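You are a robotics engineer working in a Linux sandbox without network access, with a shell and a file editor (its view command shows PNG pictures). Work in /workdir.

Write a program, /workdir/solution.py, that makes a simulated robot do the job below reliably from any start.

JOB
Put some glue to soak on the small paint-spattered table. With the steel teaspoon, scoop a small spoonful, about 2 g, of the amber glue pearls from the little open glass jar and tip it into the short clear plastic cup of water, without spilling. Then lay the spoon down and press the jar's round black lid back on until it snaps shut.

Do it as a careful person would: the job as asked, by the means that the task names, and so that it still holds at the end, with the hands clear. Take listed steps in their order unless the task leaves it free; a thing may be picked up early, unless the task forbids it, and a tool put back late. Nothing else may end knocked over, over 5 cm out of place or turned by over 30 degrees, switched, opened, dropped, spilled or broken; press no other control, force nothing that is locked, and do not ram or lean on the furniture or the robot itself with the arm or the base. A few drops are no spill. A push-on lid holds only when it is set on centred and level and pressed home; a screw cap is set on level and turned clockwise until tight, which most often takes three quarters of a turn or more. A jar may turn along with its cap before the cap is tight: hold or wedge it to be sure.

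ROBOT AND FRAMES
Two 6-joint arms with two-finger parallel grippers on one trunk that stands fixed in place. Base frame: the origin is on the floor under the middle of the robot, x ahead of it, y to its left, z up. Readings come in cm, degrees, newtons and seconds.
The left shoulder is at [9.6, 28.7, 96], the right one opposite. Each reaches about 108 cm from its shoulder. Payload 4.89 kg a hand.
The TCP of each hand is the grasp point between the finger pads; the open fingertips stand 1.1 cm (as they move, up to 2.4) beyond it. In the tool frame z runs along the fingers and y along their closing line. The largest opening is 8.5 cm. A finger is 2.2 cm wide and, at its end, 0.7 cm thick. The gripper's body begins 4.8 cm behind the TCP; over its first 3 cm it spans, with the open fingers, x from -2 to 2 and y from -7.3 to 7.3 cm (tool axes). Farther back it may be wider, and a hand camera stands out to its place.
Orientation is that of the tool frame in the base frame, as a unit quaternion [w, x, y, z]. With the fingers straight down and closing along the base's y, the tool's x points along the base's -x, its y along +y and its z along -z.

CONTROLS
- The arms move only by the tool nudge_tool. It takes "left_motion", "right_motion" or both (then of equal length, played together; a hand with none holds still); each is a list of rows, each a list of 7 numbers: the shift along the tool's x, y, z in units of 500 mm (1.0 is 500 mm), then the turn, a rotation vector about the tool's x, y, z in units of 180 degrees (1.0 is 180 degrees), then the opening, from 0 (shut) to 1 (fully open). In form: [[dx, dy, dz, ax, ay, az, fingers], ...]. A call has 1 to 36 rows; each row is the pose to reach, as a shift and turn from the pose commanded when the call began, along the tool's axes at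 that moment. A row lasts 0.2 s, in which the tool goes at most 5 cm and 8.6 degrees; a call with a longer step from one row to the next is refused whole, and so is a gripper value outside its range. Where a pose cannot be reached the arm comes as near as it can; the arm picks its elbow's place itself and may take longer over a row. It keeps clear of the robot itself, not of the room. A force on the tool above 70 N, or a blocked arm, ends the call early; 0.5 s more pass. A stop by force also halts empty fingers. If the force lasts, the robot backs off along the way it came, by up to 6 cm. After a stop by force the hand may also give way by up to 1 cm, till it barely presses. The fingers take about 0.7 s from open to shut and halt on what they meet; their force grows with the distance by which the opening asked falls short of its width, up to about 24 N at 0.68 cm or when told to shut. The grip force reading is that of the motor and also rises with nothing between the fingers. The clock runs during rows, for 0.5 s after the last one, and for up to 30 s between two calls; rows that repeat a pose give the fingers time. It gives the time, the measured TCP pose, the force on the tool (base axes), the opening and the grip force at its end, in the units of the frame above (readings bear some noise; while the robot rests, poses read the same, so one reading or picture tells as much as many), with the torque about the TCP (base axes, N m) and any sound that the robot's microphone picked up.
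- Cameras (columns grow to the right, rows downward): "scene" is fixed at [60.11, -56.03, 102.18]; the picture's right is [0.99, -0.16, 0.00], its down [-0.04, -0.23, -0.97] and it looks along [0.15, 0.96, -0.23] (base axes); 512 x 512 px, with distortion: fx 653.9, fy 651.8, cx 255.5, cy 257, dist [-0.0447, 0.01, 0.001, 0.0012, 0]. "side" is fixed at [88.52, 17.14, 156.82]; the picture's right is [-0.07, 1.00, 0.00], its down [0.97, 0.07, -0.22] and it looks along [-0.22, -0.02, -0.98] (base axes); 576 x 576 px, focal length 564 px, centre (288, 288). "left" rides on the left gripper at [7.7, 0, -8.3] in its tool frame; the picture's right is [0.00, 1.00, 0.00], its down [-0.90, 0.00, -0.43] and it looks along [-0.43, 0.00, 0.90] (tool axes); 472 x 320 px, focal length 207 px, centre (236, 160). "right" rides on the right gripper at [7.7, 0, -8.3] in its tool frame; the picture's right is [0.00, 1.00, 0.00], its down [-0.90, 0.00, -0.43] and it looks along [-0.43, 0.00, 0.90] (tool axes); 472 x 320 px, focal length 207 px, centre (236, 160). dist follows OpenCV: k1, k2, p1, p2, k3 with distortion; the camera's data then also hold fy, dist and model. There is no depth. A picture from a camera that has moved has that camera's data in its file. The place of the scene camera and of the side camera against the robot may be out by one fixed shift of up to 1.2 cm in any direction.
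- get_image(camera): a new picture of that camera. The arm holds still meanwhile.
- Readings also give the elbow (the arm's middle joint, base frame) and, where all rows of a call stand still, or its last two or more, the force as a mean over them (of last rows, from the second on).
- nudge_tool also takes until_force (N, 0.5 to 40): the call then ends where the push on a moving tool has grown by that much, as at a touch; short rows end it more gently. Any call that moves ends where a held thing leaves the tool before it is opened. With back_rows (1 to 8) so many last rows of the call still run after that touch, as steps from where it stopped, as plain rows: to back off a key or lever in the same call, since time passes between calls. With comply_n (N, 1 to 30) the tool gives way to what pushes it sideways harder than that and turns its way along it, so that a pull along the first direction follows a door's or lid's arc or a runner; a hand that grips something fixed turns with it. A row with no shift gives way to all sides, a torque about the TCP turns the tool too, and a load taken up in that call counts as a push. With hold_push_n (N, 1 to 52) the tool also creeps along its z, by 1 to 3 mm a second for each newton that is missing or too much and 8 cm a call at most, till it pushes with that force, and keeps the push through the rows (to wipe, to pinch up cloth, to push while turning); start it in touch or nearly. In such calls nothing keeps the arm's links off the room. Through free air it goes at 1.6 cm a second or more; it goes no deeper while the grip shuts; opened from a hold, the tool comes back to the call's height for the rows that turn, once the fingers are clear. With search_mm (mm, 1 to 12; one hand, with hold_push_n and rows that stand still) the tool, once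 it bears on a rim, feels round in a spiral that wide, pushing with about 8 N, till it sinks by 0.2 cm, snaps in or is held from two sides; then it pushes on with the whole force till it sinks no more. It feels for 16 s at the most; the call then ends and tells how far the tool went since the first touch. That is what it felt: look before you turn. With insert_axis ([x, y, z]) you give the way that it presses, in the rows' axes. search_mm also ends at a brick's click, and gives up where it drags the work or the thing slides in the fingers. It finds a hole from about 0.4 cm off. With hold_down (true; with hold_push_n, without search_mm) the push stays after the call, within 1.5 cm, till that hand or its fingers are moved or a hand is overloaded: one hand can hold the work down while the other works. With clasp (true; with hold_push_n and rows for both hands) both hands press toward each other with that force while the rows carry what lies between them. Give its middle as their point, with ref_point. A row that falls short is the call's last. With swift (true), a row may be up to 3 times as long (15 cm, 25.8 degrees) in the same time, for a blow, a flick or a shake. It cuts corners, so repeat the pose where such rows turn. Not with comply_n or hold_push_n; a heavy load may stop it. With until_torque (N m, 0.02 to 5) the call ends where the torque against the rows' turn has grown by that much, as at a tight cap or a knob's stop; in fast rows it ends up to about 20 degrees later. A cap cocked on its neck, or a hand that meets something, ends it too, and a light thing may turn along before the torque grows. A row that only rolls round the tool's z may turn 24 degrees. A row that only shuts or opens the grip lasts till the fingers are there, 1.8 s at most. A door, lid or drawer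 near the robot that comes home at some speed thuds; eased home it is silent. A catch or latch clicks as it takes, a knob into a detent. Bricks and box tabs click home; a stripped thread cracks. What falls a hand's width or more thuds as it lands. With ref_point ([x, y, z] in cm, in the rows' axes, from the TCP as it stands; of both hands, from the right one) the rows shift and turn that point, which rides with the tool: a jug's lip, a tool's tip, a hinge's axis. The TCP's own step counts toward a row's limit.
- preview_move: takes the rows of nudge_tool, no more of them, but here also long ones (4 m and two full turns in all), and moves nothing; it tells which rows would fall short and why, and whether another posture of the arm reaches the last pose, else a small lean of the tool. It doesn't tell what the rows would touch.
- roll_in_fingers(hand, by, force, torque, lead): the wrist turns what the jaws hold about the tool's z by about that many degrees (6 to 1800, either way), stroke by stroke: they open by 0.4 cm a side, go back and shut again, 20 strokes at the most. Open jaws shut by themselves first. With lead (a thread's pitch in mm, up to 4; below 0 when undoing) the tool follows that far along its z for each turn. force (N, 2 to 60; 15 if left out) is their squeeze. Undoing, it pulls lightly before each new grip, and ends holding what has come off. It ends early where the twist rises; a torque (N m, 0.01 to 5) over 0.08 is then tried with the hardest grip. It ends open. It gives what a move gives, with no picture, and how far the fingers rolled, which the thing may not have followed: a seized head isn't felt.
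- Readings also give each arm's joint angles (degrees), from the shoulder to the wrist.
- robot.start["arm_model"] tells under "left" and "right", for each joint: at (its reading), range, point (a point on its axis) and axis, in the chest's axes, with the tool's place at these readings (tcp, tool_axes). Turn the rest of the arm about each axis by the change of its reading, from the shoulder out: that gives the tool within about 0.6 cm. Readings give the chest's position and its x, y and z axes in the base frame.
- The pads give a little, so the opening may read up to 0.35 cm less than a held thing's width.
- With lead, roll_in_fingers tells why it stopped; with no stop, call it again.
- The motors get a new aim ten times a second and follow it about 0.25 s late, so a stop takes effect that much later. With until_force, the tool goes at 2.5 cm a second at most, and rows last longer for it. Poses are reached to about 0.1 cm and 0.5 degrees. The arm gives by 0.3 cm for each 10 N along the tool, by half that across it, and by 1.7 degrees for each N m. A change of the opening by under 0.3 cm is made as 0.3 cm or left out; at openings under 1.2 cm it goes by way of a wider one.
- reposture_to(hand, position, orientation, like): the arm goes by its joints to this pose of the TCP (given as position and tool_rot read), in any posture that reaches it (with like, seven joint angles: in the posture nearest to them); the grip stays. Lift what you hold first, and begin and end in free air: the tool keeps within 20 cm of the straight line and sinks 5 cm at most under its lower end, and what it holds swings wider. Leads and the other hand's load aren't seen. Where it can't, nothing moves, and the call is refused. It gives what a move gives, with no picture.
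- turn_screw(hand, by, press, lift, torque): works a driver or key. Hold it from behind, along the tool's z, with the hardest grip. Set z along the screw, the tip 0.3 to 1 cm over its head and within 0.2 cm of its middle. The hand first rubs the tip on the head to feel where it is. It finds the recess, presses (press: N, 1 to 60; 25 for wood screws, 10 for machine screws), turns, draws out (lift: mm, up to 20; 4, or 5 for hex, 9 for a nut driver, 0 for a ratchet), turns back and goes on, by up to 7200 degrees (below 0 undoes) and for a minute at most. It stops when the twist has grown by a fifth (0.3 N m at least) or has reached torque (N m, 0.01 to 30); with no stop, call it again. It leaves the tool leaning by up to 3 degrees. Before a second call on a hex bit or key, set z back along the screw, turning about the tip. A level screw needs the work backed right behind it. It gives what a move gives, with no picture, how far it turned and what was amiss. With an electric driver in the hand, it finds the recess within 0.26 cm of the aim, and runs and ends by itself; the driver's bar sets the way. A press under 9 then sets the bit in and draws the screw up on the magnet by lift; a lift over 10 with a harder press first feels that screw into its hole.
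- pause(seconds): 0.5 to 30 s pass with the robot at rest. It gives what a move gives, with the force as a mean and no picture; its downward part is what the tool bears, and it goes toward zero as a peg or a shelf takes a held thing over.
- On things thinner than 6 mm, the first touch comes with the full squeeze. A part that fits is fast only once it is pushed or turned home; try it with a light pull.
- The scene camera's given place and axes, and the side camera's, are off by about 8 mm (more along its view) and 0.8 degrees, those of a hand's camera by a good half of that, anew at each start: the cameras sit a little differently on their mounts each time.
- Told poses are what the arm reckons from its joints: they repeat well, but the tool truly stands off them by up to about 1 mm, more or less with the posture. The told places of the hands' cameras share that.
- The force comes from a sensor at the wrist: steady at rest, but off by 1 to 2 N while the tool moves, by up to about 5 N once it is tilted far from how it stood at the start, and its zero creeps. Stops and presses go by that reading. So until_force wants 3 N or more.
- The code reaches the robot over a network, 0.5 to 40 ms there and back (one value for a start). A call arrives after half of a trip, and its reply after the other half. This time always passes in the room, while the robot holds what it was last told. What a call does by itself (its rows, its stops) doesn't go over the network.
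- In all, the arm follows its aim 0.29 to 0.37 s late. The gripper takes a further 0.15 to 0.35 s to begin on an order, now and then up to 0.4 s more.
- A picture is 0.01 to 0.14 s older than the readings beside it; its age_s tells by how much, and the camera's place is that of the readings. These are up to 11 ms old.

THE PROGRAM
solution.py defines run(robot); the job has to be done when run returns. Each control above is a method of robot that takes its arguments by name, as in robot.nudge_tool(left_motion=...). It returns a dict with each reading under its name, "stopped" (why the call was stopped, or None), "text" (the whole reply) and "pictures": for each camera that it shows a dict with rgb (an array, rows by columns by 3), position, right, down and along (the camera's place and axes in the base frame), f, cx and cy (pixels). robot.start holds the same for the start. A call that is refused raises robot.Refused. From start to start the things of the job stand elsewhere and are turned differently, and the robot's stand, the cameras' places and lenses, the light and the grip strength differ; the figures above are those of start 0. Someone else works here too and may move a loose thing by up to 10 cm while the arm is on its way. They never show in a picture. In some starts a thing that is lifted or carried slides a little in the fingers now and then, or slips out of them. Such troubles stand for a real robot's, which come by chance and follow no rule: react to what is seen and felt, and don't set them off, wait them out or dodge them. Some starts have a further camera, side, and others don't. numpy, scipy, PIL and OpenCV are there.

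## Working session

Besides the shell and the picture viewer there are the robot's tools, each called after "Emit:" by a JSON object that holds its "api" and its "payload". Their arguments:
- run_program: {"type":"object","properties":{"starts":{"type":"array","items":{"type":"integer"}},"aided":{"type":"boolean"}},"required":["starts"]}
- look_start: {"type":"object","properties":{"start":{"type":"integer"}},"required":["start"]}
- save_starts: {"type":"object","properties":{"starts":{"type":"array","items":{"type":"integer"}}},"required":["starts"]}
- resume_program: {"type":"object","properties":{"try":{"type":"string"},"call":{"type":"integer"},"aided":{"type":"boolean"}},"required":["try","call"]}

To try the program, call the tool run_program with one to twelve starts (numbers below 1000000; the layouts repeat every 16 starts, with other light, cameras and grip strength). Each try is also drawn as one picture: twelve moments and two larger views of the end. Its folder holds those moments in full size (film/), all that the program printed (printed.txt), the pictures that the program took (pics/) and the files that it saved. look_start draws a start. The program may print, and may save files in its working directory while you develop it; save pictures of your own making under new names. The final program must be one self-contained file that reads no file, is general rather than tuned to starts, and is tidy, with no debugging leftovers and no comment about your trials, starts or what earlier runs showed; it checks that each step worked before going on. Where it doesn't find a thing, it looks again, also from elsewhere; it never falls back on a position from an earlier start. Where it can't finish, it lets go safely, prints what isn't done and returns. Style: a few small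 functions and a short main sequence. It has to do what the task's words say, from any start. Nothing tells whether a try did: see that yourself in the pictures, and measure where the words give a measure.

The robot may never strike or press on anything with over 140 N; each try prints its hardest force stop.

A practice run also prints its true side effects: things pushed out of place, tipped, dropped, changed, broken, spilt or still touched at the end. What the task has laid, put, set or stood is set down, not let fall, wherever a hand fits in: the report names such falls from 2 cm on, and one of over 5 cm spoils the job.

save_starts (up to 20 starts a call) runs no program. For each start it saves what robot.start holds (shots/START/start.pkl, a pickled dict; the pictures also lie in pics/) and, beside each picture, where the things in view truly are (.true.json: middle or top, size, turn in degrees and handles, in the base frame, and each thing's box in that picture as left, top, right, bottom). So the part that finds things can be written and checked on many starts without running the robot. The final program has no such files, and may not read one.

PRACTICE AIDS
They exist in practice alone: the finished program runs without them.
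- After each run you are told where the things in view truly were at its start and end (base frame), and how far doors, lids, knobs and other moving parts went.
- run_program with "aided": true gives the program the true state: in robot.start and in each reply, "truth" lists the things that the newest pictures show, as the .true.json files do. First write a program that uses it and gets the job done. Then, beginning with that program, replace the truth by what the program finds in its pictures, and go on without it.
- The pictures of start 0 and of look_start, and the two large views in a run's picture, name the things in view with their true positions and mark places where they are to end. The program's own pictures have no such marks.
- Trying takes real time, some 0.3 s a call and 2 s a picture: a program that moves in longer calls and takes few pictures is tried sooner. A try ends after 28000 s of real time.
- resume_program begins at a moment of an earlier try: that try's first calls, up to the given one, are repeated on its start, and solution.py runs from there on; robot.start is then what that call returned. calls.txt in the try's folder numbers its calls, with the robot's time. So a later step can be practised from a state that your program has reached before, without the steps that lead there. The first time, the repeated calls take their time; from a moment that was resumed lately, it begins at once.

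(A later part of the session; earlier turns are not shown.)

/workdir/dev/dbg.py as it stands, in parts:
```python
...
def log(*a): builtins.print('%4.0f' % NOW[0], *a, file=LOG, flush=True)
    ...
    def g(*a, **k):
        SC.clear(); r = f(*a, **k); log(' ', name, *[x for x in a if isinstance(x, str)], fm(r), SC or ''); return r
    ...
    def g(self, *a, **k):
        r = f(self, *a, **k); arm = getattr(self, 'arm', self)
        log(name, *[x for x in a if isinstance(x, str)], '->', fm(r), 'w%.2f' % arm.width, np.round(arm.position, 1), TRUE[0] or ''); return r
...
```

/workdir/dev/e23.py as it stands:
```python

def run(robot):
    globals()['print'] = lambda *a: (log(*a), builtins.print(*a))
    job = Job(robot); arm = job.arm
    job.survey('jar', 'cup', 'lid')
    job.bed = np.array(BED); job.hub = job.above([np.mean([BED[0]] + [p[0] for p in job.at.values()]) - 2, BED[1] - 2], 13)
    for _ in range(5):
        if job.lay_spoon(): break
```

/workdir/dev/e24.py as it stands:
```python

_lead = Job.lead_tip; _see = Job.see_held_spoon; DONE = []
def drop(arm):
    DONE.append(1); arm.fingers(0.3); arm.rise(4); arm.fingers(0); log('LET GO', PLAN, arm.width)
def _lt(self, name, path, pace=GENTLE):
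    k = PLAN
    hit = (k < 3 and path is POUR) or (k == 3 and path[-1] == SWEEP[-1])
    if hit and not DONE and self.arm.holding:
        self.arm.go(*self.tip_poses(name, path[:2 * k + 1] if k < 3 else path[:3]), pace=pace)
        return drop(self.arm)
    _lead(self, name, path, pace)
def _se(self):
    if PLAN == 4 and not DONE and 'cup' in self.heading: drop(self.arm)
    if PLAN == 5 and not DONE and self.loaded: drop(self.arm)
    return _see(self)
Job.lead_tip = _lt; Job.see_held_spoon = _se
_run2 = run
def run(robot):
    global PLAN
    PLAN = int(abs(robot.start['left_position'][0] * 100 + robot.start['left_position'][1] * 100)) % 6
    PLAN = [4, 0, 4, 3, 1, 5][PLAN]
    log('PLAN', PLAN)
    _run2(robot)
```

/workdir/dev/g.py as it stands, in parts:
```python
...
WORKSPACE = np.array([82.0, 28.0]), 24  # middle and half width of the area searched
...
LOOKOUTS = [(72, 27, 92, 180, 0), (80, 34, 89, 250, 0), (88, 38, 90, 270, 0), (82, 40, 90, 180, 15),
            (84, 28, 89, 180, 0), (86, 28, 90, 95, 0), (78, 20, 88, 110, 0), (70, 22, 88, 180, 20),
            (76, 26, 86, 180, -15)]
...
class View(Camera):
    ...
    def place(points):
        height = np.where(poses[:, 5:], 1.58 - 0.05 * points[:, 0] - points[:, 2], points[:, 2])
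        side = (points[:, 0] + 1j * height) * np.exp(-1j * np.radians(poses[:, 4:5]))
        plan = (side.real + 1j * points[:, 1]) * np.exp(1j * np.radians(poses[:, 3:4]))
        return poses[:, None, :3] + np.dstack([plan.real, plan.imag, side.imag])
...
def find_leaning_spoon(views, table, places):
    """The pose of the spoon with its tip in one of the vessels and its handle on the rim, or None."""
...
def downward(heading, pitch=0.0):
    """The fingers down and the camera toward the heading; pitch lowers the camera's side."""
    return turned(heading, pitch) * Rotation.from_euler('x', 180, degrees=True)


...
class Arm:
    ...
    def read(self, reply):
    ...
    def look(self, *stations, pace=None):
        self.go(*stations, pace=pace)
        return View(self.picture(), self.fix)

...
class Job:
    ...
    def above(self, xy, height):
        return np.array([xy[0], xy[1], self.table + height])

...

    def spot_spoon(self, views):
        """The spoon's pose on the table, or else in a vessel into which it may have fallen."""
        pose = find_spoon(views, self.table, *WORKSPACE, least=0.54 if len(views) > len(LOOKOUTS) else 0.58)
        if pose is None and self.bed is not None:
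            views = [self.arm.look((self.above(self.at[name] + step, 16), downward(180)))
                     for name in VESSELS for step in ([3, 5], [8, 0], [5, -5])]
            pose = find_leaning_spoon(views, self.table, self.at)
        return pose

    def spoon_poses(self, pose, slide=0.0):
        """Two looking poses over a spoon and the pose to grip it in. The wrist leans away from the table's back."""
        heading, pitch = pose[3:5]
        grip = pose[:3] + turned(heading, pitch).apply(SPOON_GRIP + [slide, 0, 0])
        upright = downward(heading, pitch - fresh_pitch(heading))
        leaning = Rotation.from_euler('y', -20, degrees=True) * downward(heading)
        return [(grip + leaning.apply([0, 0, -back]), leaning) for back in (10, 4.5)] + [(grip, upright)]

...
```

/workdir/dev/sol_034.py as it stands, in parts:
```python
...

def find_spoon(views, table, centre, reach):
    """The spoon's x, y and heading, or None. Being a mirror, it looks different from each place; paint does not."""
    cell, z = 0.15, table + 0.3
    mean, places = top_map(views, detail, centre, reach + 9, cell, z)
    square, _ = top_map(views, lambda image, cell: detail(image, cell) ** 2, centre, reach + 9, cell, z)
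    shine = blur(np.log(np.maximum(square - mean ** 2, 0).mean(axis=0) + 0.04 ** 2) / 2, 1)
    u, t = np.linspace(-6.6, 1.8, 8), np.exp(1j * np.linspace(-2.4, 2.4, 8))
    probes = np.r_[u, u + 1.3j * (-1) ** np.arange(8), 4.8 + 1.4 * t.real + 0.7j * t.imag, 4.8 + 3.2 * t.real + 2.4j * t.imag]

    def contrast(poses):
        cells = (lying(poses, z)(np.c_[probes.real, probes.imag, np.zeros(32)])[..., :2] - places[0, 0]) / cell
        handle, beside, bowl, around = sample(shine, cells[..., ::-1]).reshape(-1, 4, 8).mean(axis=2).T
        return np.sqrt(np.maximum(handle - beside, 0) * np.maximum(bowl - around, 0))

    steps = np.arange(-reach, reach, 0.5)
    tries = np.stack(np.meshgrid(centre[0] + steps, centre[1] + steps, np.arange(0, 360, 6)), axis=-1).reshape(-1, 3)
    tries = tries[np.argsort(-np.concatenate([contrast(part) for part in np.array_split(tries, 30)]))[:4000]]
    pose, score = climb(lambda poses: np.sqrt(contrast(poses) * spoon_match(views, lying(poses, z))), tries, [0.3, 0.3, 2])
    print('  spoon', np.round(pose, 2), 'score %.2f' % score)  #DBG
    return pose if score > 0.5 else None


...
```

```bash
cd /workdir && grep -vE "refind|find_round" runs/059_start109/log.txt | cut -c1-140; cat dev/g.py dev/dbg.py dev/e24.py > solution.py
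```

```text
 396   find_spoon [ 86.39  41.73  66.33 349.15   0.     0.  ] [0.78, 0.59, 0.43]
 431 feel -> True w0.00 [80.3 43.4 69.6] TRUE [86.2, 41.6, 67.0] yaw -13.0 tilt 13 mid [4.92 0.32 4.5 ]
 433 level_spoon -> None w0.00 [80.3 43.5 71.6] TRUE [86.2, 41.6, 67.0] yaw -13.0 tilt 13 mid [4.28 0.37 6.4 ]
 441 feel -> True w3.01 [84.3 42.7 68.8] TRUE [86.2, 41.6, 67.0] yaw -13.0 tilt 13 mid [1.82 0.47 2.14]
 444 grip spoon -> False w0.32 [84.4 42.7 69.1] TRUE [86.3, 41.9, 67.3] yaw -27.0 tilt 90 mid [1.78 0.23 2.1 ]
 457 take_spoon -> None w3.01 [79.2 39.8 79.1] TRUE [85.8, 40.9, 67.0] yaw -33.0 tilt 2 mid [-6.71  0.08 12.09]
 457 taken None
 481   find_spoon [ 85.88  41.06  66.33 327.24   0.     0.  ] [0.71, 0.63, 0.48]
 505 feel -> True w0.00 [80.7 44.3 71. ] TRUE [85.8, 40.9, 67.0] yaw -33.0 tilt 2 mid [4.67 0.13 5.63]
 506 level_spoon -> None w0.00 [80.7 44.2 73. ] TRUE [85.8, 40.9, 67.0] yaw -33.0 tilt 2 mid [4.09 0.09 7.54]
 515 feel -> True w3.01 [84.2 42.1 68.8] TRUE [85.8, 40.8, 66.9] yaw -32.0 tilt 6 mid [1.8  0.23 2.22]
 518 grip spoon -> True w0.77 [84.1 42.2 68.9] TRUE [85.9, 41.0, 67.0] yaw -34.0 tilt 3 mid [ 1.87 -0.02  2.22]
 520 SLIPPED spoon 0.0 [84.1 42.2 70.4]
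 529 take_spoon -> None w0.00 [79.2 39.7 79. ] TRUE [85.9, 41.3, 67.0] yaw -35.0 tilt 6 mid [-6.82  0.63 12.06]
 529 taken None
 553   find_spoon [ 85.95  41.26  66.33 326.08   0.     0.  ] [0.65, 0.63, 0.45]
 576 feel -> True w0.00 [81.1 44.6 71.5] TRUE [85.9, 41.3, 67.0] yaw -35.0 tilt 6 mid [ 4.39 -0.07  5.97]
 578 level_spoon -> None w0.00 [81.1 44.8 73.4] TRUE [85.9, 41.3, 67.0] yaw -35.0 tilt 6 mid [3.95 0.09 7.85]
 586 feel -> True w3.01 [84.2 42.6 68.8] TRUE [85.9, 41.3, 66.9] yaw -35.0 tilt 6 mid [1.83 0.04 2.18]
 589 grip spoon -> True w0.77 [84.2 42.5 68.9] TRUE [85.9, 41.3, 67.0] yaw -36.0 tilt 5 mid [1.83 0.02 2.19]
 599 take_spoon -> True w0.77 [79.2 39.7 79. ] TRUE [77.3, 39.4, 76.7] yaw -171.0 tilt 8 mid [1.89 0.01 2.27]
 599 taken True
 603   find_grip [ 0.06  9.   -0.96] [1.15]
 603   grams_in_bowl 0.0 
 603 sits True [ 0.05526707  8.99871925 -0.96009133]
 603 take_spoon -> True w0.77 [79.2 39.8 79. ] TRUE [77.4, 39.5, 76.6] yaw -171.0 tilt 8 mid [1.8  0.03 2.41]
 616   find_grip [-0.21 14.87  0.89] [1.51]
 616   grams_in_bowl 0.0 
 621 feel -> True w0.77 [86.5 40.8 69.2] TRUE [88.5, 40.5, 67.1] yaw -10.0 tilt 3 mid [ 1.7  -0.06  2.4 ]
 634 lay_spoon -> True w2.96 [79.2 39.7 79. ] TRUE [88.5, 40.4, 67.1] yaw -10.0 tilt 5 mid [-9.32 -0.68 11.9 ]
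```

Emit:
{"api": "run_program", "payload": {"starts": [9,10,13,14,15,16], "aided": true}}

```text
start 9: the program ran to its end; ended at 560 s after 360 calls; force stops 0; side effects: none; picture: runs/060_start9/film.png
truly, at the start (base frame, cm): teaspoon middle [88.1, 32.9, 67.1], turned -132.0 degrees; glue pearls jar middle [75.0, 22.0, 68.5], turned -90.0 degrees; plastic water cup middle [75.7, 11.1, 69.9], turned -141.0 degrees; square-headed lily slat middle [55.6, 65.9, 98.2], turned 0.0 degrees; pale lily slat middle [64.1, 65.9, 98.1], turned 0.0 degrees; coppered lily slat middle [47.5, 65.9, 97.9], turned 0.0 degrees; grape slat middle [72.9, 65.9, 98.0], turned 0.0 degrees; paint rag middle [73.3, 45.6, 67.9], its own corners [[65.0, 44.1, 65.7], [78.7, 41.1, 66.4], [81.0, 46.0, 66.4], [68.0, 49.4, 66.1]], 36% lying open; water lily slat middle [39.5, 65.9, 97.9], turned 0.0 degrees; rinsing mug middle [81.0, 52.4, 69.6], turned 135.0 degrees; plastic palette middle [84.3, 37.0, 66.2], turned -90.0 degrees
truly, at the end (base frame, cm): teaspoon middle [86.8, 31.0, 67.1], turned -130.0 degrees; glue pearls jar middle [75.1, 21.7, 68.5], turned -95.0 degrees; plastic water cup middle [75.9, 11.3, 69.9], turned -142.0 degrees; glue pearls lid middle [75.1, 21.7, 70.8], turned -134.0 degrees; plastic palette middle [84.6, 36.8, 66.2], turned -90.0 degrees; paint rag middle [73.4, 45.5, 67.9], its own corners [[65.2, 43.9, 65.7], [78.7, 41.2, 66.3], [81.0, 46.0, 66.4], [68.0, 49.4, 66.1]], 36% lying open; rinsing mug middle [81.0, 52.4, 69.6], turned 135.0 degrees; fine brush middle [95.9, 17.7, 66.2], turned 94.0 degrees; fine brush middle [103.0, 37.3, 84.9], turned 77.0 degrees; dark blue pot lid middle [104.6, 33.3, 73.6],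 turned -92.0 degrees; green earth pot lid middle [104.6, 25.6, 73.6], turned -88.0 degrees; dark blue paint pot middle [104.6, 33.3, 70.6], turned -92.0 degrees; fine brush middle [97.8, 15.4, 66.4], turned 87.0 degrees; picture card middle [103.8, 41.8, 84.5], turned -90.0 degrees; green earth paint pot middle [104.6, 25.6, 70.6], turned -88.0 degrees; wicker basket middle [104.2, 41.1, 79.2], turned -88.0 degrees
About 2.2 g of pearls tipped into the cup.

start 10: the program ran to its end; ended at 424 s after 245 calls; force stops 0; side effects: none; picture: runs/060_start10/film.png
truly, at the start (base frame, cm): teaspoon middle [80.5, 37.1, 67.1], turned 99.0 degrees; glue pearls jar middle [70.0, 22.0, 68.5], turned -90.0 degrees; plastic water cup middle [72.6, 11.6, 69.9], turned -32.0 degrees; square-headed lily slat middle [50.6, 65.9, 98.2], turned 0.0 degrees; pale lily slat middle [59.1, 65.9, 98.1], turned 0.0 degrees; coppered lily slat middle [42.5, 65.9, 97.9], turned 0.0 degrees; grape slat middle [67.9, 65.9, 98.0], turned 0.0 degrees; paint rag middle [68.3, 45.6, 67.9], its own corners [[60.0, 44.1, 65.7], [73.7, 41.1, 66.4], [76.0, 46.0, 66.4], [63.0, 49.4, 66.1]], 36% lying open; rinsing mug middle [76.0, 52.4, 69.6], turned 135.0 degrees; plastic palette middle [79.3, 37.0, 66.2], turned -90.0 degrees; fine brush middle [98.0, 37.3, 84.9], turned 77.0 degrees
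truly, at the end (base frame, cm): teaspoon middle [80.3, 39.9, 66.9], turned 100.0 degrees; glue pearls jar middle [69.8, 22.1, 68.5], turned -90.0 degrees; plastic water cup middle [72.9, 11.6, 69.9], turned -32.0 degrees; plastic palette middle [79.7, 36.9, 66.2], turned -90.0 degrees; glue pearls lid middle [69.8, 22.1, 70.8], turned -115.0 degrees; paint rag middle [68.4, 45.6, 67.9], its own corners [[60.1, 43.9, 65.7], [73.8, 41.3, 66.4], [76.0, 46.0, 66.4], [63.0, 49.4, 66.1]], 35% lying open; rinsing mug middle [76.0, 52.4, 69.6], turned 135.0 degrees; fine brush middle [98.0, 37.3, 84.9], turned 77.0 degrees; dark blue pot lid middle [99.6, 33.3, 73.6], turned -92.0 degrees; picture card middle [98.8, 41.8, 84.5], turned -90.0 degrees; red pot lid middle [99.6, 39.2, 73.6], turned -89.0 degrees; wicker basket middle [99.2, 41.1, 79.2], turned -88.0 degrees; dark blue paint pot middle [99.6, 33.3, 70.6], turned -92.0 degrees; red paint pot middle [99.6, 39.2, 70.6], turned -89.0 degrees; fine brush middle [90.9, 17.7, 66.2], turned 94.0 degrees; white pot lid middle [99.6, 45.2, 73.6], turned -91.0 degrees

start 13: the program ran to its end; ended at 531 s after 307 calls; force stops 0; side effects: none; picture: runs/060_start13/film.png
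truly, at the start (base frame, cm): teaspoon middle [88.8, 40.4, 67.1], turned -9.0 degrees; glue pearls jar middle [72.8, 23.4, 68.5], turned 175.0 degrees; plastic water cup middle [77.6, 10.5, 69.9], turned -102.0 degrees; coppered lily slat middle [47.5, 65.9, 97.9], turned 0.0 degrees; square-headed lily slat middle [55.6, 65.9, 98.2], turned 0.0 degrees; water lily slat middle [39.5, 65.9, 97.9], turned 0.0 degrees; pale lily slat middle [64.1, 65.9, 98.1], turned 0.0 degrees; laurel slat middle [31.8, 65.8, 97.6], turned 0.0 degrees; silvered olive slat middle [24.0, 65.8, 97.5], turned 0.0 degrees; grape slat middle [72.9, 65.9, 98.0], turned 0.0 degrees; paint rag middle [73.3, 45.6, 67.9], its own corners [[65.0, 44.1, 65.7], [78.7, 41.1, 66.4], [81.0, 46.0, 66.4], [68.0, 49.4, 66.1]], 36% lying open; olive slat middle [16.3, 65.8, 97.5], turned 0.0 degrees; glue pearls lid middle [88.0, 19.0, 66.6], turned -90.0 degrees
truly, at the end (base frame, cm): teaspoon middle [93.3, 38.9, 66.9], turned -16.0 degrees; glue pearls jar middle [72.7, 23.4, 68.5], turned 173.0 degrees; plastic water cup middle [77.7, 10.5, 69.9], turned -103.0 degrees; plastic palette middle [84.4, 37.4, 66.2], turned -89.0 degrees; paint rag middle [72.9, 45.3, 67.8], its own corners [[64.9, 43.5, 65.3], [78.6, 42.0, 67.2], [81.1, 46.1, 66.4], [68.0, 49.4, 66.1]], 37% lying open; rinsing mug middle [81.0, 52.4, 69.6], turned 135.0 degrees; glue pearls lid middle [72.7, 23.4, 70.8], turned -90.0 degrees; fine brush middle [103.0, 37.3, 84.9], turned 77.0 degrees; picture card middle [103.8, 41.8, 84.5], turned -90.0 degrees; wicker basket middle [104.2, 41.1, 79.2], turned -88.0 degrees; dark blue pot lid middle [104.6, 33.3, 73.6], turned -92.0 degrees; red paint pot middle [104.6, 39.2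, 70.6], turned -89.0 degrees; dark blue paint pot middle [104.6, 33.3, 70.6], turned -92.0 degrees; white paint pot middle [104.6, 45.2, 70.6], turned -91.0 degrees; green earth pot lid middle [104.6, 25.6, 73.6], turned -88.0 degrees; fine brush middle [95.9, 17.7, 66.2], turned 94.0 degrees

start 14: the program ran to its end; ended at 302 s after 177 calls; force stops 0; side effects: none; picture: runs/060_start14/film.png
truly, at the start (base frame, cm): teaspoon middle [85.0, 39.0, 67.1], turned 10.0 degrees; glue pearls jar middle [72.6, 28.1, 68.5], turned 164.0 degrees; plastic water cup middle [80.8, 14.5, 69.9], turned -80.0 degrees; coppered lily slat middle [47.5, 70.9, 97.9], turned 0.0 degrees; square-headed lily slat middle [55.6, 70.9, 98.2], turned 0.0 degrees; water lily slat middle [39.5, 70.9, 97.9], turned 0.0 degrees; pale lily slat middle [64.1, 70.9, 98.1], turned 0.0 degrees; laurel slat middle [31.8, 70.8, 97.6], turned 0.0 degrees; paint rag middle [73.4, 50.6, 67.9], its own corners [[65.0, 49.1, 65.7], [78.7, 46.1, 66.4], [81.0, 51.0, 66.4], [68.0, 54.4, 66.1]], 36% lying open; grape slat middle [72.9, 70.9, 98.0], turned 0.0 degrees; silvered olive slat middle [24.0, 70.8, 97.5], turned 0.0 degrees
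truly, at the end (base frame, cm): teaspoon middle [88.1, 39.9, 67.1], turned 15.0 degrees; glue pearls jar middle [72.5, 28.1, 68.5], turned 165.0 degrees; plastic water cup middle [80.8, 14.5, 69.9], turned -80.0 degrees; glue pearls lid middle [72.5, 28.1, 70.8], turned -91.0 degrees; plastic palette middle [84.3, 42.1, 66.2], turned -90.0 degrees; paint rag middle [73.3, 50.6, 67.9], its own corners [[65.0, 49.2, 65.7], [78.6, 46.3, 66.4], [81.0, 51.0, 66.4], [68.0, 54.4, 66.1]], 35% lying open; rinsing mug middle [81.0, 57.4, 69.6], turned 135.0 degrees; fine brush middle [103.0, 42.3, 84.9], turned 77.0 degrees; fine brush middle [95.9, 22.7, 66.2], turned 94.0 degrees; dark blue pot lid middle [104.6, 38.3, 73.6], turned -92.0 degrees; picture card middle [103.8, 46.8, 84.5], turned -90.0 degrees; dark blue paint pot middle [104.6, 38.3, 70.6], turned -92.0 degrees; wicker basket middle [104.2, 46.1, 79.2], turned -88.0 degrees; red paint pot middle [104.6, 44.2, 70.6], turned -89.0 degrees; fine brush middle [97.8, 20.4, 66.4], turned 87.0 degrees; fine brush middle [99.3, 19.9, 66.3], turned 87.0 degrees

start 15: the program ran to its end; ended at 648 s after 395 calls; force stops 0; side effects: none; picture: runs/060_start15/film.png
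truly, at the start (base frame, cm): teaspoon middle [89.4, 41.7, 67.2], turned -68.0 degrees; glue pearls jar middle [76.4, 24.7, 68.5], turned -157.0 degrees; plastic water cup middle [71.3, 14.1, 69.9], turned 169.0 degrees; square-headed lily slat middle [55.6, 70.9, 98.2], turned 0.0 degrees; coppered lily slat middle [47.5, 70.9, 97.9], turned 0.0 degrees; pale lily slat middle [64.1, 70.9, 98.1], turned 0.0 degrees; water lily slat middle [39.5, 70.9, 97.9], turned 0.0 degrees; grape slat middle [72.9, 70.9, 98.0], turned 0.0 degrees; laurel slat middle [31.8, 70.8, 97.6], turned 0.0 degrees; silvered olive slat middle [24.0, 70.8, 97.5], turned 0.0 degrees; paint rag middle [73.4, 50.6, 67.9], its own corners [[65.0, 49.1, 65.7], [78.7, 46.1, 66.4], [81.0, 51.0, 66.4], [68.0, 54.4, 66.1]], 36% lying open; olive slat middle [16.3, 70.8, 97.5], turned 0.0 degrees; rinsing mug middle [81.0, 57.4, 69.6], turned 135.0 degrees
truly, at the end (base frame, cm): teaspoon middle [89.4, 41.7, 67.2], turned -68.0 degrees; glue pearls jar middle [76.4, 24.9, 68.5], turned -153.0 degrees; plastic water cup middle [71.3, 14.1, 69.9], turned 169.0 degrees; plastic palette middle [84.3, 41.9, 66.2], turned -90.0 degrees; paint rag middle [73.3, 50.6, 67.9], its own corners [[65.0, 49.1, 65.7], [78.6, 46.0, 66.4], [81.0, 51.0, 66.4], [68.0, 54.4, 66.1]], 36% lying open; glue pearls lid middle [76.4, 24.9, 70.8], turned -86.0 degrees; rinsing mug middle [81.0, 57.4, 69.6], turned 135.0 degrees; fine brush middle [103.0, 42.3, 84.9], turned 77.0 degrees; dark blue pot lid middle [104.6, 38.3, 73.6], turned -92.0 degrees; picture card middle [103.8, 46.8, 84.5], turned -90.0 degrees; wicker basket middle [104.2, 46.1, 79.2], turned -88.0 degrees; dark blue paint pot middle [104.6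, 38.3, 70.6], turned -92.0 degrees; fine brush middle [95.9, 22.7, 66.2], turned 94.0 degrees; red paint pot middle [104.6, 44.2, 70.6], turned -89.0 degrees; green earth pot lid middle [104.6, 30.6, 73.6], turned -88.0 degrees; green earth paint pot middle [104.6, 30.6, 70.6], turned -88.0 degrees
About 2.0 g of pearls tipped into the cup.

start 16: the program ran to its end; ended at 921 s after 573 calls; force stops 0; side effects: spoon tipped; picture: runs/060_start16/film.png
truly, at the start (base frame, cm): teaspoon middle [87.2, 32.5, 67.1], turned 25.0 degrees; glue pearls jar middle [77.7, 21.0, 68.5], turned -48.0 degrees; plastic water cup middle [78.0, 11.0, 69.9], turned -90.0 degrees; coppered lily slat middle [52.5, 65.9, 97.9], turned 0.0 degrees; water lily slat middle [44.5, 65.9, 97.9], turned 0.0 degrees; square-headed lily slat middle [60.6, 65.9, 98.2], turned 0.0 degrees; laurel slat middle [36.8, 65.8, 97.6], turned 0.0 degrees; pale lily slat middle [69.1, 65.9, 98.1], turned 0.0 degrees; grape slat middle [77.9, 65.9, 98.0], turned 0.0 degrees; paint rag middle [78.3, 45.6, 67.9], its own corners [[70.0, 44.1, 65.7], [83.7, 41.1, 66.4], [86.0, 46.0, 66.4], [73.0, 49.4, 66.1]], 36% lying open
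truly, at the end (base frame, cm): teaspoon middle [80.2, 11.3, 72.2], turned -175.0 degrees; glue pearls jar middle [78.3, 21.1, 68.5], turned -52.0 degrees; plastic water cup middle [78.3, 11.0, 69.9], turned -90.0 degrees; plastic palette middle [89.8, 37.3, 66.2], turned -90.0 degrees; paint rag middle [78.4, 45.6, 67.9], its own corners [[70.1, 44.0, 65.7], [83.7, 41.3, 66.4], [86.0, 46.0, 66.4], [73.0, 49.4, 66.1]], 35% lying open; glue pearls lid middle [93.0, 19.0, 66.6], turned -90.0 degrees; rinsing mug middle [86.0, 52.4, 69.6], turned 135.0 degrees; fine brush middle [100.9, 17.7, 66.2], turned 94.0 degrees; dark blue pot lid middle [109.6, 33.3, 73.6], turned -92.0 degrees; fine brush middle [102.8, 15.4, 66.4], turned 87.0 degrees; green earth pot lid middle [109.6, 25.6, 73.6], turned -88.0 degrees; dark blue paint pot middle [109.6, 33.3, 70.6], turned -92.0 degrees; green earth paint pot middle [109.6, 25.6, 70.6], turned -88.0 degrees; picture card middle [108.8, 41.8, 84.5], turned -90.0 degrees; fine brush middle [104.3, 14.9, 66.3], turned 87.0 degrees; wicker basket middle [109.2, 41.1, 79.2], turned -88.0 degrees
About 2.1 g of pearls tipped into the cup.
Not done: lay the spoon down, set the lid on the jar, press the lid shut (the spoon is out of reach).
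```

```bash
cd /workdir && cp dev/f.py solution.py; for n in 16 13; do echo "== $n"; grep -vE "refind|find_round|grams_in|find_grip" runs/060_start$n/log.txt | cut -c1-135 | tail -42; done; for n in 9 10 14 15; do grep -E "PLAN|LET GO|SLIP|fish" runs/060_start$n/log.txt | cut -c1-60 | tr '\n' ';'; echo; done
```

```text
== 16
 335 take_spoon -> True w0.69 [82.8 20.8 80.1] TRUE [82.4, 20.8, 77.9] yaw 179.0 tilt 15 mid [ 0.43 -0.02  2.23]
 354 feel -> True w0.64 [85.4 31.3 69.1] TRUE [85.4, 31.3, 67.1] yaw 26.0 tilt 2 mid [-0.29 -0.    1.94]
 367 lay_spoon -> True w3.00 [82.1 30.4 79.1] TRUE [85.4, 31.3, 67.1] yaw 26.0 tilt 2 mid [-3.36  0.78 12.02]
 392   find_spoon [85.6  31.26 66.39 26.83  0.    0.  ] [0.95, 0.66, 0.45]
 415 feel -> True w0.00 [79.9 28.4 69.2] TRUE [85.5, 31.2, 67.2] yaw 26.0 tilt 4 mid [5.32 0.04 3.8 ]
 417 level_spoon -> None w0.00 [79.9 28.4 71.1] TRUE [85.6, 31.1, 67.1] yaw 26.0 tilt 17 mid [4.74 0.16 5.74]
 426 feel -> True w3.00 [83.9 29.6 68.8] TRUE [85.6, 31.1, 67.1] yaw 26.0 tilt 17 mid [ 1.9  -0.49  2.01]
 429 grip spoon -> True w0.76 [83.9 29.6 69. ] TRUE [85.7, 30.7, 67.0] yaw 31.0 tilt 18 mid [ 1.76 -0.09  2.24]
 433 SLIPPED spoon 0.0 [82.  29.7 74.2]
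 440 take_spoon -> None w0.00 [82.  30.4 79.1] TRUE [84.2, 31.4, 66.9] yaw 47.0 tilt 2 mid [-2.28  0.96 12.21]
 464   find_spoon [84.36 31.41 66.39 46.83  0.    0.  ] [0.86, 0.66, 0.5]
 489 feel -> True w0.00 [80.2 27.  68.8] TRUE [84.2, 31.4, 66.9] yaw 47.0 tilt 3 mid [ 5.35 -0.12  3.3 ]
 491 level_spoon -> None w0.00 [80.1 27.  70.8] TRUE [84.2, 31.4, 66.9] yaw 47.0 tilt 3 mid [ 4.92 -0.07  5.19]
 500 feel -> True w3.00 [82.8 29.8 68.8] TRUE [84.2, 31.4, 66.9] yaw 47.0 tilt 2 mid [ 1.86 -0.06  2.12]
 504 grip spoon -> True w0.76 [82.8 29.8 68.9] TRUE [84.3, 31.4, 66.9] yaw 47.0 tilt 2 mid [1.92 0.02 2.25]
 514 take_spoon -> True w0.76 [82.1 30.4 79.1] TRUE [80.2, 30.4, 76.9] yaw -179.0 tilt 6 mid [1.86 0.04 2.23]
 548 scoop -> 1.39 w0.69 [82.8 21.  80. ] TRUE [82.4, 21.0, 77.7] yaw 180.0 tilt 15 mid [ 0.37 -0.01  2.26]
 563 take_spoon -> True w0.69 [82.8 21.  80.1] TRUE [82.4, 21.0, 77.8] yaw 179.0 tilt 15 mid [0.36 0.   2.31]
 582 feel -> True w0.69 [85.4 31.4 69.1] TRUE [86.1, 31.7, 67.1] yaw 27.0 tilt 3 mid [0.45 0.07 2.07]
 595 lay_spoon -> True w3.00 [82.1 30.4 79.1] TRUE [86.1, 31.7, 67.1] yaw 27.0 tilt 3 mid [-3.97  1.21 12.03]
 621   find_spoon [86.22 31.67 66.39 27.01  0.    0.  ] [0.92, 0.66, 0.49]
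 644 feel -> True w0.00 [80.6 28.8 69.2] TRUE [86.0, 31.8, 67.1] yaw 27.0 tilt 2 mid [ 5.18 -0.28  3.89]
 646 level_spoon -> None w0.00 [80.6 28.9 71.1] TRUE [86.0, 31.8, 67.1] yaw 27.0 tilt 1 mid [ 4.57 -0.2   5.73]
 654 feel -> True w3.00 [84.1 30.8 68.8] TRUE [86.0, 31.8, 67.1] yaw 27.0 tilt 1 mid [ 1.86 -0.09  2.  ]
 657 grip spoon -> True w0.76 [84.2 30.8 69. ] TRUE [86.0, 31.8, 67.1] yaw 27.0 tilt 0 mid [ 1.82 -0.06  2.14]
 668 take_spoon -> True w0.76 [82.1 30.4 79.1] TRUE [80.2, 30.3, 76.9] yaw -179.0 tilt 8 mid [ 1.88 -0.03  2.2 ]
 715 scoop -> 1.68 w0.71 [83.6 21.  80. ] TRUE [82.5, 21.0, 77.7] yaw 180.0 tilt 12 mid [ 1.13 -0.05  2.25]
 730 take_spoon -> True w0.69 [83.6 21.1 80. ] TRUE [83.2, 21.1, 77.7] yaw 179.0 tilt 15 mid [0.43 0.01 2.25]
 749 feel -> True w0.69 [85.4 31.4 69.1] TRUE [86.1, 31.7, 67.1] yaw 26.0 tilt 3 mid [0.48 0.02 2.07]
 762 lay_spoon -> True w3.00 [82.1 30.4 79. ] TRUE [86.1, 31.7, 67.1] yaw 26.0 tilt 5 mid [-4.07  1.22 11.89]
 787   find_spoon [86.24 31.66 66.39 26.35  0.    0.  ] [1.0, 0.75, 0.53]
 811 feel -> True w0.00 [80.5 28.9 69.2] TRUE [86.1, 31.8, 67.1] yaw 27.0 tilt 2 mid [ 5.4  -0.17  3.93]
 813 level_spoon -> None w0.00 [80.5 28.8 71.1] TRUE [86.0, 31.8, 67.1] yaw 27.0 tilt 1 mid [ 4.72 -0.23  5.76]
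 822 feel -> True w3.00 [84.2 30.7 68.8] TRUE [86.0, 31.8, 67.1] yaw 27.0 tilt 1 mid [ 1.85 -0.17  1.99]
 825 grip spoon -> True w0.76 [84.2 30.7 68.9] TRUE [86.1, 31.7, 67.1] yaw 27.0 tilt 1 mid [ 1.86 -0.02  2.13]
 836 take_spoon -> True w0.76 [82.1 30.4 79.1] TRUE [80.3, 30.4, 76.9] yaw -178.0 tilt 9 mid [1.8  0.02 2.22]
 870 scoop -> 2.28 w0.71 [83.8 21.  79.8] TRUE [82.5, 21.0, 77.5] yaw 180.0 tilt 12 mid [ 1.32 -0.02  2.22]
 887 LET GO 1 0.0
 887 About 2.1 g of pearls tipped into the cup.
 887 pour -> True w0.00 [82.9 11.  85.2] TRUE [80.2, 11.3, 72.2] yaw -175.0 tilt 58 mid [10.31  0.15  8.34]
 912   find_spoon [104.03  18.02  66.39 253.17   0.     0.  ] [0.58, 0.65, 0.52]
 919 Not done: lay the spoon down, set the lid on the jar, press the lid shut (the spoon is out of reach).
== 13
   0 PLAN 4
  25   find_spoon [ 88.86  40.53  66.26 350.85   0.     0.  ] [0.9, 0.93, 0.65]
  58 feel -> True w2.96 [86.7 41.  68.8] TRUE [88.8, 40.4, 67.1] yaw -9.0 tilt 1 mid [1.84 0.16 2.04]
  61 grip spoon -> True w0.74 [86.7 41.  68.9] TRUE [88.8, 40.5, 67.1] yaw -11.0 tilt 2 mid [1.81 0.07 2.14]
  72 take_spoon -> True w0.74 [79.8 38.6 78.9] TRUE [78.0, 38.3, 76.8] yaw -172.0 tilt 9 mid [ 1.78 -0.06  2.09]
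  83 scoop -> 0 w0.66 [78.9 23.5 79.8] TRUE [78.8, 23.5, 77.5] yaw -180.0 tilt 28 mid [ 0.62 -0.05  2.22]
  83 take_spoon -> True w0.66 [78.9 23.5 79.8] TRUE [78.8, 23.5, 77.5] yaw -180.0 tilt 28 mid [ 0.62 -0.05  2.22]
 103 feel -> True w0.66 [86.7 40.9 69. ] TRUE [87.5, 40.8, 67.1] yaw -10.0 tilt 3 mid [ 0.47 -0.02  1.97]
 116 lay_spoon -> True w3.00 [79.7 38.6 78.9] TRUE [87.4, 40.8, 67.1] yaw -10.0 tilt 5 mid [-7.91  1.06 11.88]
 140   find_spoon [ 87.54  40.94  66.26 348.78   0.     0.  ] [0.96, 1.0, 0.73]
 164 feel -> True w0.00 [81.4 42.3 69.2] TRUE [87.5, 40.9, 67.1] yaw -10.0 tilt 1 mid [5.25 0.09 4.07]
 166 level_spoon -> None w0.00 [81.4 42.3 71.1] TRUE [87.5, 40.9, 67.1] yaw -10.0 tilt 1 mid [4.59 0.12 5.9 ]
 175 feel -> True w3.00 [85.4 41.5 68.8] TRUE [87.5, 40.9, 67.1] yaw -10.0 tilt 1 mid [1.91 0.22 2.05]
 178 grip spoon -> True w0.74 [85.4 41.4 68.9] TRUE [87.5, 41.0, 67.1] yaw -11.0 tilt 1 mid [1.83 0.02 2.14]
 189 take_spoon -> True w0.74 [79.8 38.6 79. ] TRUE [78.0, 38.3, 76.8] yaw -172.0 tilt 9 mid [ 1.78 -0.02  2.15]
 277 scoop -> 1.52 w0.74 [78.9 23.4 79.8] TRUE [77.2, 23.4, 77.6] yaw -179.0 tilt 11 mid [ 1.79 -0.01  2.09]
 292 take_spoon -> True w0.74 [78.8 23.5 79.8] TRUE [77.2, 23.4, 77.5] yaw -179.0 tilt 11 mid [ 1.73 -0.06  2.21]
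 339 scoop -> 2.29 w0.74 [79.  23.5 79.9] TRUE [77.2, 23.4, 77.6] yaw -179.0 tilt 12 mid [ 1.78 -0.05  2.28]
 348 LET GO 4 0.0
 396   find_spoon None [0.46, 0.5, 0.5]
 413   find_leaning_spoon [ 81.23  10.21  72.72 173.36  71.5    0.  ] [0.52]
 413 pour -> True w0.00 [82.6  5.6 82. ] TRUE [80.5, 10.2, 73.0] yaw 170.0 tilt 72 mid [2.12 4.6  8.98]
 435 feel -> False w3.00 [80.5 10.2 77.4] TRUE [80.5, 10.2, 73.0] yaw 170.0 tilt 72 mid [ 4.21 -0.01  1.42]
 438 grip spoon -> True w0.94 [80.5 10.2 77.5] TRUE [80.5, 10.1, 73.0] yaw 169.0 tilt 72 mid [ 4.3  -0.13  1.45]
 448 fish_out_spoon -> None w0.94 [80.4 10.2 86.9] TRUE [75.4, 10.6, 84.5] yaw 174.0 tilt 19 mid [ 5.07 -0.18  2.38]
 451 take_spoon -> False w0.31 [79.7 38.6 79.1] TRUE [74.7, 37.7, 75.8] yaw -176.0 tilt 87 mid [ 5.04 -0.19  3.32]
 464 feel -> True w0.31 [86.8 40.9 68.9] TRUE [92.4, 40.2, 67.5] yaw -13.0 tilt 87 mid [ 5.38 -0.31  2.32]
 477 lay_spoon -> True w3.00 [79.8 38.6 78.9] TRUE [93.3, 38.9, 66.9] yaw -16.0 tilt 3 mid [-13.47  -1.6   11.99]
 488 feel -> True w8.50 [88.  19.1 67. ] TRUE [93.3, 38.9, 66.9] yaw -16.0 tilt 3 mid [-5.37 19.78  0.15]
 491 grip lid -> True w7.25 [87.9 19.1 67.6] TRUE [93.3, 38.9, 66.9] yaw -16.0 tilt 3 mid [-5.4  19.76  0.85]
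 495 take_lid -> lid w7.25 [88.  19.2 77.4] TRUE [93.3, 38.9, 66.9] yaw -16.0 tilt 3 mid [-5.31 19.68 10.66]
 501   has_shifted False 
 506 feel -> True w7.25 [72.8 23.5 72.6] TRUE [93.3, 38.9, 66.9] yaw -16.0 tilt 3 mid [-20.51  15.35   5.9 ]
 516 set_lid -> True w8.50 [72.6 23.4 75.9] TRUE [93.3, 38.9, 66.9] yaw -16.0 tilt 3 mid [-20.68  15.43   9.24]
 522 feel -> True w0.00 [72.6 23.4 73.8] TRUE [93.3, 38.9, 66.9] yaw -16.0 tilt 3 mid [-20.7   15.5    6.86]
 529 press_lid -> True w0.00 [72.6 23.5 78.1] TRUE [93.3, 38.9, 66.9] yaw -16.0 tilt 3 mid [-20.68  15.44  11.15]
   0 PLAN 1;  60 SLIPPED spoon 0.0 [89.5 34.5 70.5]; 131 SLIPPED spoon 0.0 [86.3 34.7 78.3]; 399 LET GO 1 0.0; 467 fish_out_spoon -> None w0.92 [79.1 10.9 86.1] TRUE [74.;
   0 PLAN 4; 232 LET GO 4 0.0; 329 fish_out_spoon -> None w0.92 [76.6 11.2 86.8] TRUE [72.;
   0 PLAN 4; 116 LET GO 4 0.0; 212 fish_out_spoon -> None w0.92 [84.9 14.6 87.6] TRUE [79.;
   0 PLAN 3;  98 LET GO 3 0.0; 179 fish_out_spoon -> None w0.81 [83.  24.6 80. ] TRUE [81.;
```

View /workdir/runs/060_start16/film.png

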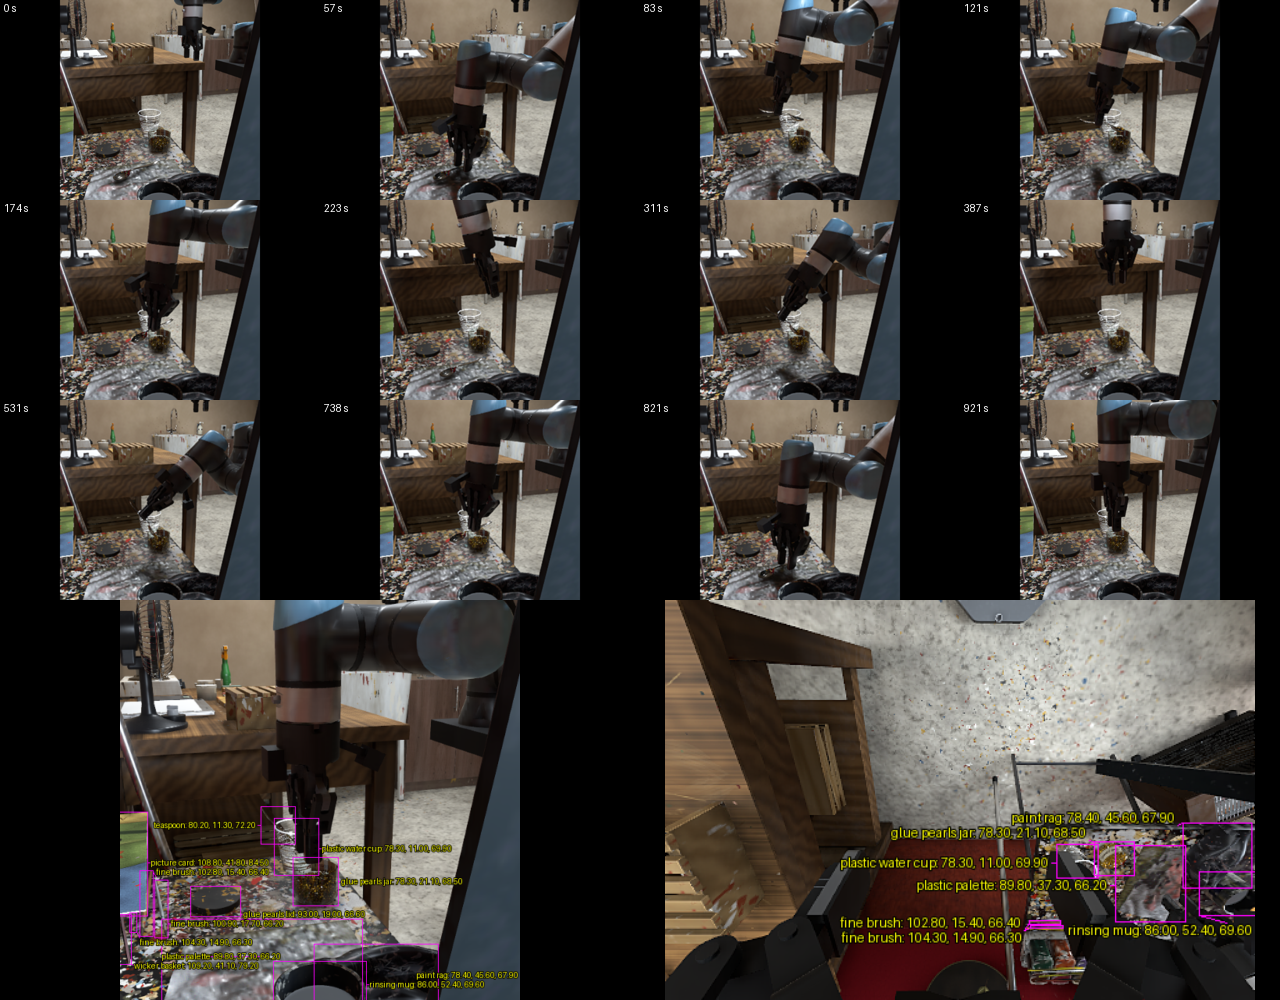

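```bash
cd /workdir && python - <<'E'
import glob,re,numpy as np
pos=[];neg=[];lp=[];ln=[]
for f in sorted(glob.glob('runs/0[3-6]*/log.txt')):
    for l in open(f):
        m=re.search(r'find_spoon (None|\[[^\]]*\]) \[([\d.]+)',l)
        if m: (neg if m[1]=='None' else pos).append((float(m[2]),f.split('/')[1],m[1][:16]))
        m=re.search(r'find_leaning_spoon (None|\[[^\]]*\]) \[([\d.]+)',l)
        if m: (ln if m[1]=='None' else lp).append((float(m[2]),f.split('/')[1]))
print(len(pos),sorted(pos)[:22]); print(len(neg),sorted(neg)[::-1][:14]); print('lean+',sorted(x[0] for x in lp)); print('lean-',sorted(ln))
E
grep -n "find_leaning_spoon\|leaning" dev/t1[4-8].py | head; grep -n "find_spoon\|least" dev/g.py
```

```text
315 [(0.5, '052_start96', '[85.53 31.4  66.'), (0.51, '047_start80', '[103.62  17.5   '), (0.55, '051_start13', '[ 93.01  38.82  '), (0.58, '051_start13', '[ 92.89  38.57  '), (0.58, '060_start13', '[ 92.58  39.25  '), (0.58, '060_start16', '[104.03  18.02  '), (0.59, '051_start11', '[ 98.33  38.09  '), (0.6, '050_start4', '[79.62 35.97 66.'), (0.6, '052_start96', '[86.24 32.84 66.'), (0.61, '050_start4', '[ 76.61  27.02  '), (0.63, '051_start13', '[ 92.33  38.57  '), (0.63, '051_start13', '[ 92.94  38.64  '), (0.63, '052_start96', '[85.34 31.54 66.'), (0.63, '058_start4', '[78.89 35.85 66.'), (0.63, '060_start16', '[85.65 30.97 66.'), (0.64, '050_start4', '[ 76.56  27.05  '), (0.64, '051_start13', '[ 93.58  38.24  '), (0.65, '050_start4', '[78.92 35.87 66.'), (0.65, '051_start13', '[ 92.4   38.6   '), (0.65, '051_start13', '[ 92.76  38.77  '), (0.65, '051_start13', '[ 92.78  38.67  '), (0.65, '059_start109', '[ 85.95  41.26  ')]
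27 [(0.57, '051_start16', 'None'), (0.56, '060_start10', 'None'), (0.52, '051_start15', 'None'), (0.51, '050_start5', 'None'), (0.51, '049_start97', 'None'), (0.5, '051_start9', 'None'), (0.5, '051_start10', 'None'), (0.5, '050_start8', 'None'), (0.5, '050_start1', 'None'), (0.49, '060_start9', 'None'), (0.49, '060_start15', 'None'), (0.49, '051_start12', 'None'), (0.49, '050_start2', 'None'), (0.49, '047_start80', 'None')]
lean+ [0.42, 0.46, 0.46, 0.48, 0.48, 0.51, 0.51, 0.52, 0.54, 0.55, 0.58, 0.58, 0.6, 0.63, 0.63, 0.63, 0.66, 0.66, 0.66, 0.76]
lean- [(0.25, '050_start7'), (0.26, '050_start5'), (0.28, '050_start7'), (0.33, '050_start1'), (0.33, '050_start8'), (0.34, '049_start97'), (0.37, '050_start7'), (0.38, '050_start3'), (0.38, '050_start7')]
dev/t17.py:11:    f.find_leaning_spoon(views,table,ctr,*VESSELS[name]); p,sc=R[-1]
10:from scipy.optimize import least_squares
126:        x = least_squares(lambda x: misfit(x)[near].ravel(), x, loss='cauchy', f_scale=scale, x_scale='jac').x
246:def find_spoon(views, table, centre, reach, least):
269:    return sides[int(sides[1][1] > 1.19 * sides[0][1])][0] if score > least else None
285:def refind_spoon(view, pose):
298:    """The held spoon's grip, or None. `change` is how much each pixel varied as the hand swayed: least on the spoon."""
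411:    def grip(self, name, opening, least, most):
412:        """Close the fingers; True if they stop at a width between least and most."""
414:        if least < self.width < most:
528:        pose = find_spoon(views, self.table, *WORKSPACE, least=0.54 if len(views) > len(LOOKOUTS) else 0.58)
556:            found = refind_spoon(self.arm.look(self.spoon_poses(pose + offset)[stage]), pose)
763:        found = refind_spoon(arm.look(low, high, pace=GENTLE), self.bed - slid)
```

```bash
cd /workdir && python - <<'E'
s=open('dev/g.py').read()
def rep(a,b):
    global s
    assert s.count(a)==1,a
    s=s.replace(a,b)
rep('''def find_spoon(views, table, centre, reach, least):
    """The pose of the spoon on the table, or None. Unlike paint, polished steel looks different from each place."""''',
'''def find_spoon(views, table, centre, reach):
    """The spoon's likeliest pose on the table and its score. Unlike paint, steel looks different from each place."""''')
rep("    return sides[int(sides[1][1] > 1.19 * sides[0][1])][0] if score > least else None","    return sides[int(sides[1][1] > 1.19 * sides[0][1])][0], score")
old=s[s.index('    def spot_spoon('):s.index('    def spoon_poses(')]
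rep(old,'''    def spot_spoon(self, views):
        """The spoon's pose, or None. Unless it shows clearly on the table, it may have fallen into a vessel."""
        pose, score = find_spoon(views, self.table, *WORKSPACE)
        if score < 0.62 and self.bed is not None:
            close = [self.arm.look((self.above(self.at[name] + step, 16), downward(180)))
                     for name in VESSELS for step in ([3, 5], [8, 0], [5, -5])]
            leaning = find_leaning_spoon(close, self.table, self.at)
            if leaning is not None:
                return leaning
        return pose if score > (0.54 if len(views) > len(LOOKOUTS) else 0.58) else None

''')
open('dev/g.py','w').write(s)
E
diff dev/f.py dev/g.py; awk 'length>120' dev/g.py; grep -n " 88[4-9]\.[0-9] s\| 89[0-9]\.[0-9] s" runs/060_start16/calls.txt | head
(cat dev/g.py dev/dbg.py; echo "BED=[87.3,32.5,66.3,25,0,0.]"; cat dev/e23.py) > solution.py
```

```text
246,247c246,247
< def find_spoon(views, table, centre, reach, least):
<     """The pose of the spoon on the table, or None. Unlike paint, polished steel looks different from each place."""
---
> def find_spoon(views, table, centre, reach):
>     """The spoon's likeliest pose on the table and its score. Unlike paint, steel looks different from each place."""
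269c269
<     return sides[int(sides[1][1] > 1.19 * sides[0][1])][0] if score > least else None
---
>     return sides[int(sides[1][1] > 1.19 * sides[0][1])][0], score
527,530c527,530
<         """The spoon's pose on the table, or else in a vessel into which it may have fallen."""
<         pose = find_spoon(views, self.table, *WORKSPACE, least=0.54 if len(views) > len(LOOKOUTS) else 0.58)
<         if pose is None and self.bed is not None:
<             views = [self.arm.look((self.above(self.at[name] + step, 16), downward(180)))
---
>         """The spoon's pose, or None. Unless it shows clearly on the table, it may have fallen into a vessel."""
>         pose, score = find_spoon(views, self.table, *WORKSPACE)
>         if score < 0.62 and self.bed is not None:
>             close = [self.arm.look((self.above(self.at[name] + step, 16), downward(180)))
532,533c532,535
<             pose = find_leaning_spoon(views, self.table, self.at)
<         return pose
---
>             leaning = find_leaning_spoon(close, self.table, self.at)
>             if leaning is not None:
>                 return leaning
>         return pose if score > (0.54 if len(views) > len(LOOKOUTS) else 0.58) else None
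568c570
<         arm.go((touch + 2 * UP, rotation), pace=GENTLE)
---
>         arm.go((touch + 5 * UP, rotation), pace=GENTLE)
598c600
<         arm.go((grip + 1.2 * UP, upright), pace=GENTLE)
---
>         arm.go((grip + 4 * UP, upright), pace=GENTLE)
542:542 884.8 s nudge_tool
543:543 886.9 s nudge_tool
544:544 890.1 s nudge_tool
545:545 891.8 s nudge_tool
546:546 891.8 s get_image
547:547 894.7 s nudge_tool
548:548 894.7 s get_image
549:549 896.2 s nudge_tool
550:550 896.2 s get_image
551:551 899.7 s nudge_tool
```

Emit:
{"api": "resume_program", "payload": {"try": "060_start16", "call": 543, "aided": true}}

```text
start 16: the program ran to its end; ended at 1022 s after 79 calls; force stops 0; side effects: none; picture: runs/061_start16/film.png
truly, at the start (base frame, cm): teaspoon middle [87.2, 32.5, 67.1], turned 25.0 degrees; glue pearls jar middle [77.7, 21.0, 68.5], turned -48.0 degrees; plastic water cup middle [78.0, 11.0, 69.9], turned -90.0 degrees; coppered lily slat middle [52.5, 65.9, 97.9], turned 0.0 degrees; water lily slat middle [44.5, 65.9, 97.9], turned 0.0 degrees; square-headed lily slat middle [60.6, 65.9, 98.2], turned 0.0 degrees; laurel slat middle [36.8, 65.8, 97.6], turned 0.0 degrees; pale lily slat middle [69.1, 65.9, 98.1], turned 0.0 degrees; grape slat middle [77.9, 65.9, 98.0], turned 0.0 degrees; paint rag middle [78.3, 45.6, 67.9], its own corners [[70.0, 44.1, 65.7], [83.7, 41.1, 66.4], [86.0, 46.0, 66.4], [73.0, 49.4, 66.1]], 36% lying open
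truly, at the end (base frame, cm): teaspoon middle [89.1, 33.3, 67.1], turned 25.0 degrees; glue pearls jar middle [78.3, 21.1, 68.5], turned -52.0 degrees; plastic water cup middle [78.3, 11.0, 69.9], turned -90.0 degrees; plastic palette middle [89.8, 37.2, 66.2], turned -90.0 degrees; paint rag middle [78.4, 45.5, 67.9], its own corners [[70.2, 43.9, 65.7], [83.8, 41.2, 66.4], [86.0, 46.0, 66.4], [73.0, 49.4, 66.1]], 36% lying open; glue pearls lid middle [93.0, 19.0, 66.6], turned -90.0 degrees; rinsing mug middle [86.0, 52.4, 69.6], turned 135.0 degrees; fine brush middle [100.9, 17.7, 66.2], turned 94.0 degrees; dark blue pot lid middle [109.6, 33.3, 73.6], turned -92.0 degrees; green earth pot lid middle [109.6, 25.6, 73.6], turned -88.0 degrees; fine brush middle [102.8, 15.4, 66.4], turned 87.0 degrees; dark blue paint pot middle [109.6, 33.3, 70.6], turned -92.0 degrees; green earth paint pot middle [109.6, 25.6, 70.6], turned -88.0 degrees; picture card middle [108.8, 41.8, 84.5], turned -90.0 degrees; fine brush middle [104.3, 14.9, 66.3], turned 87.0 degrees; wicker basket middle [109.2, 41.1, 79.2], turned -88.0 degrees
```

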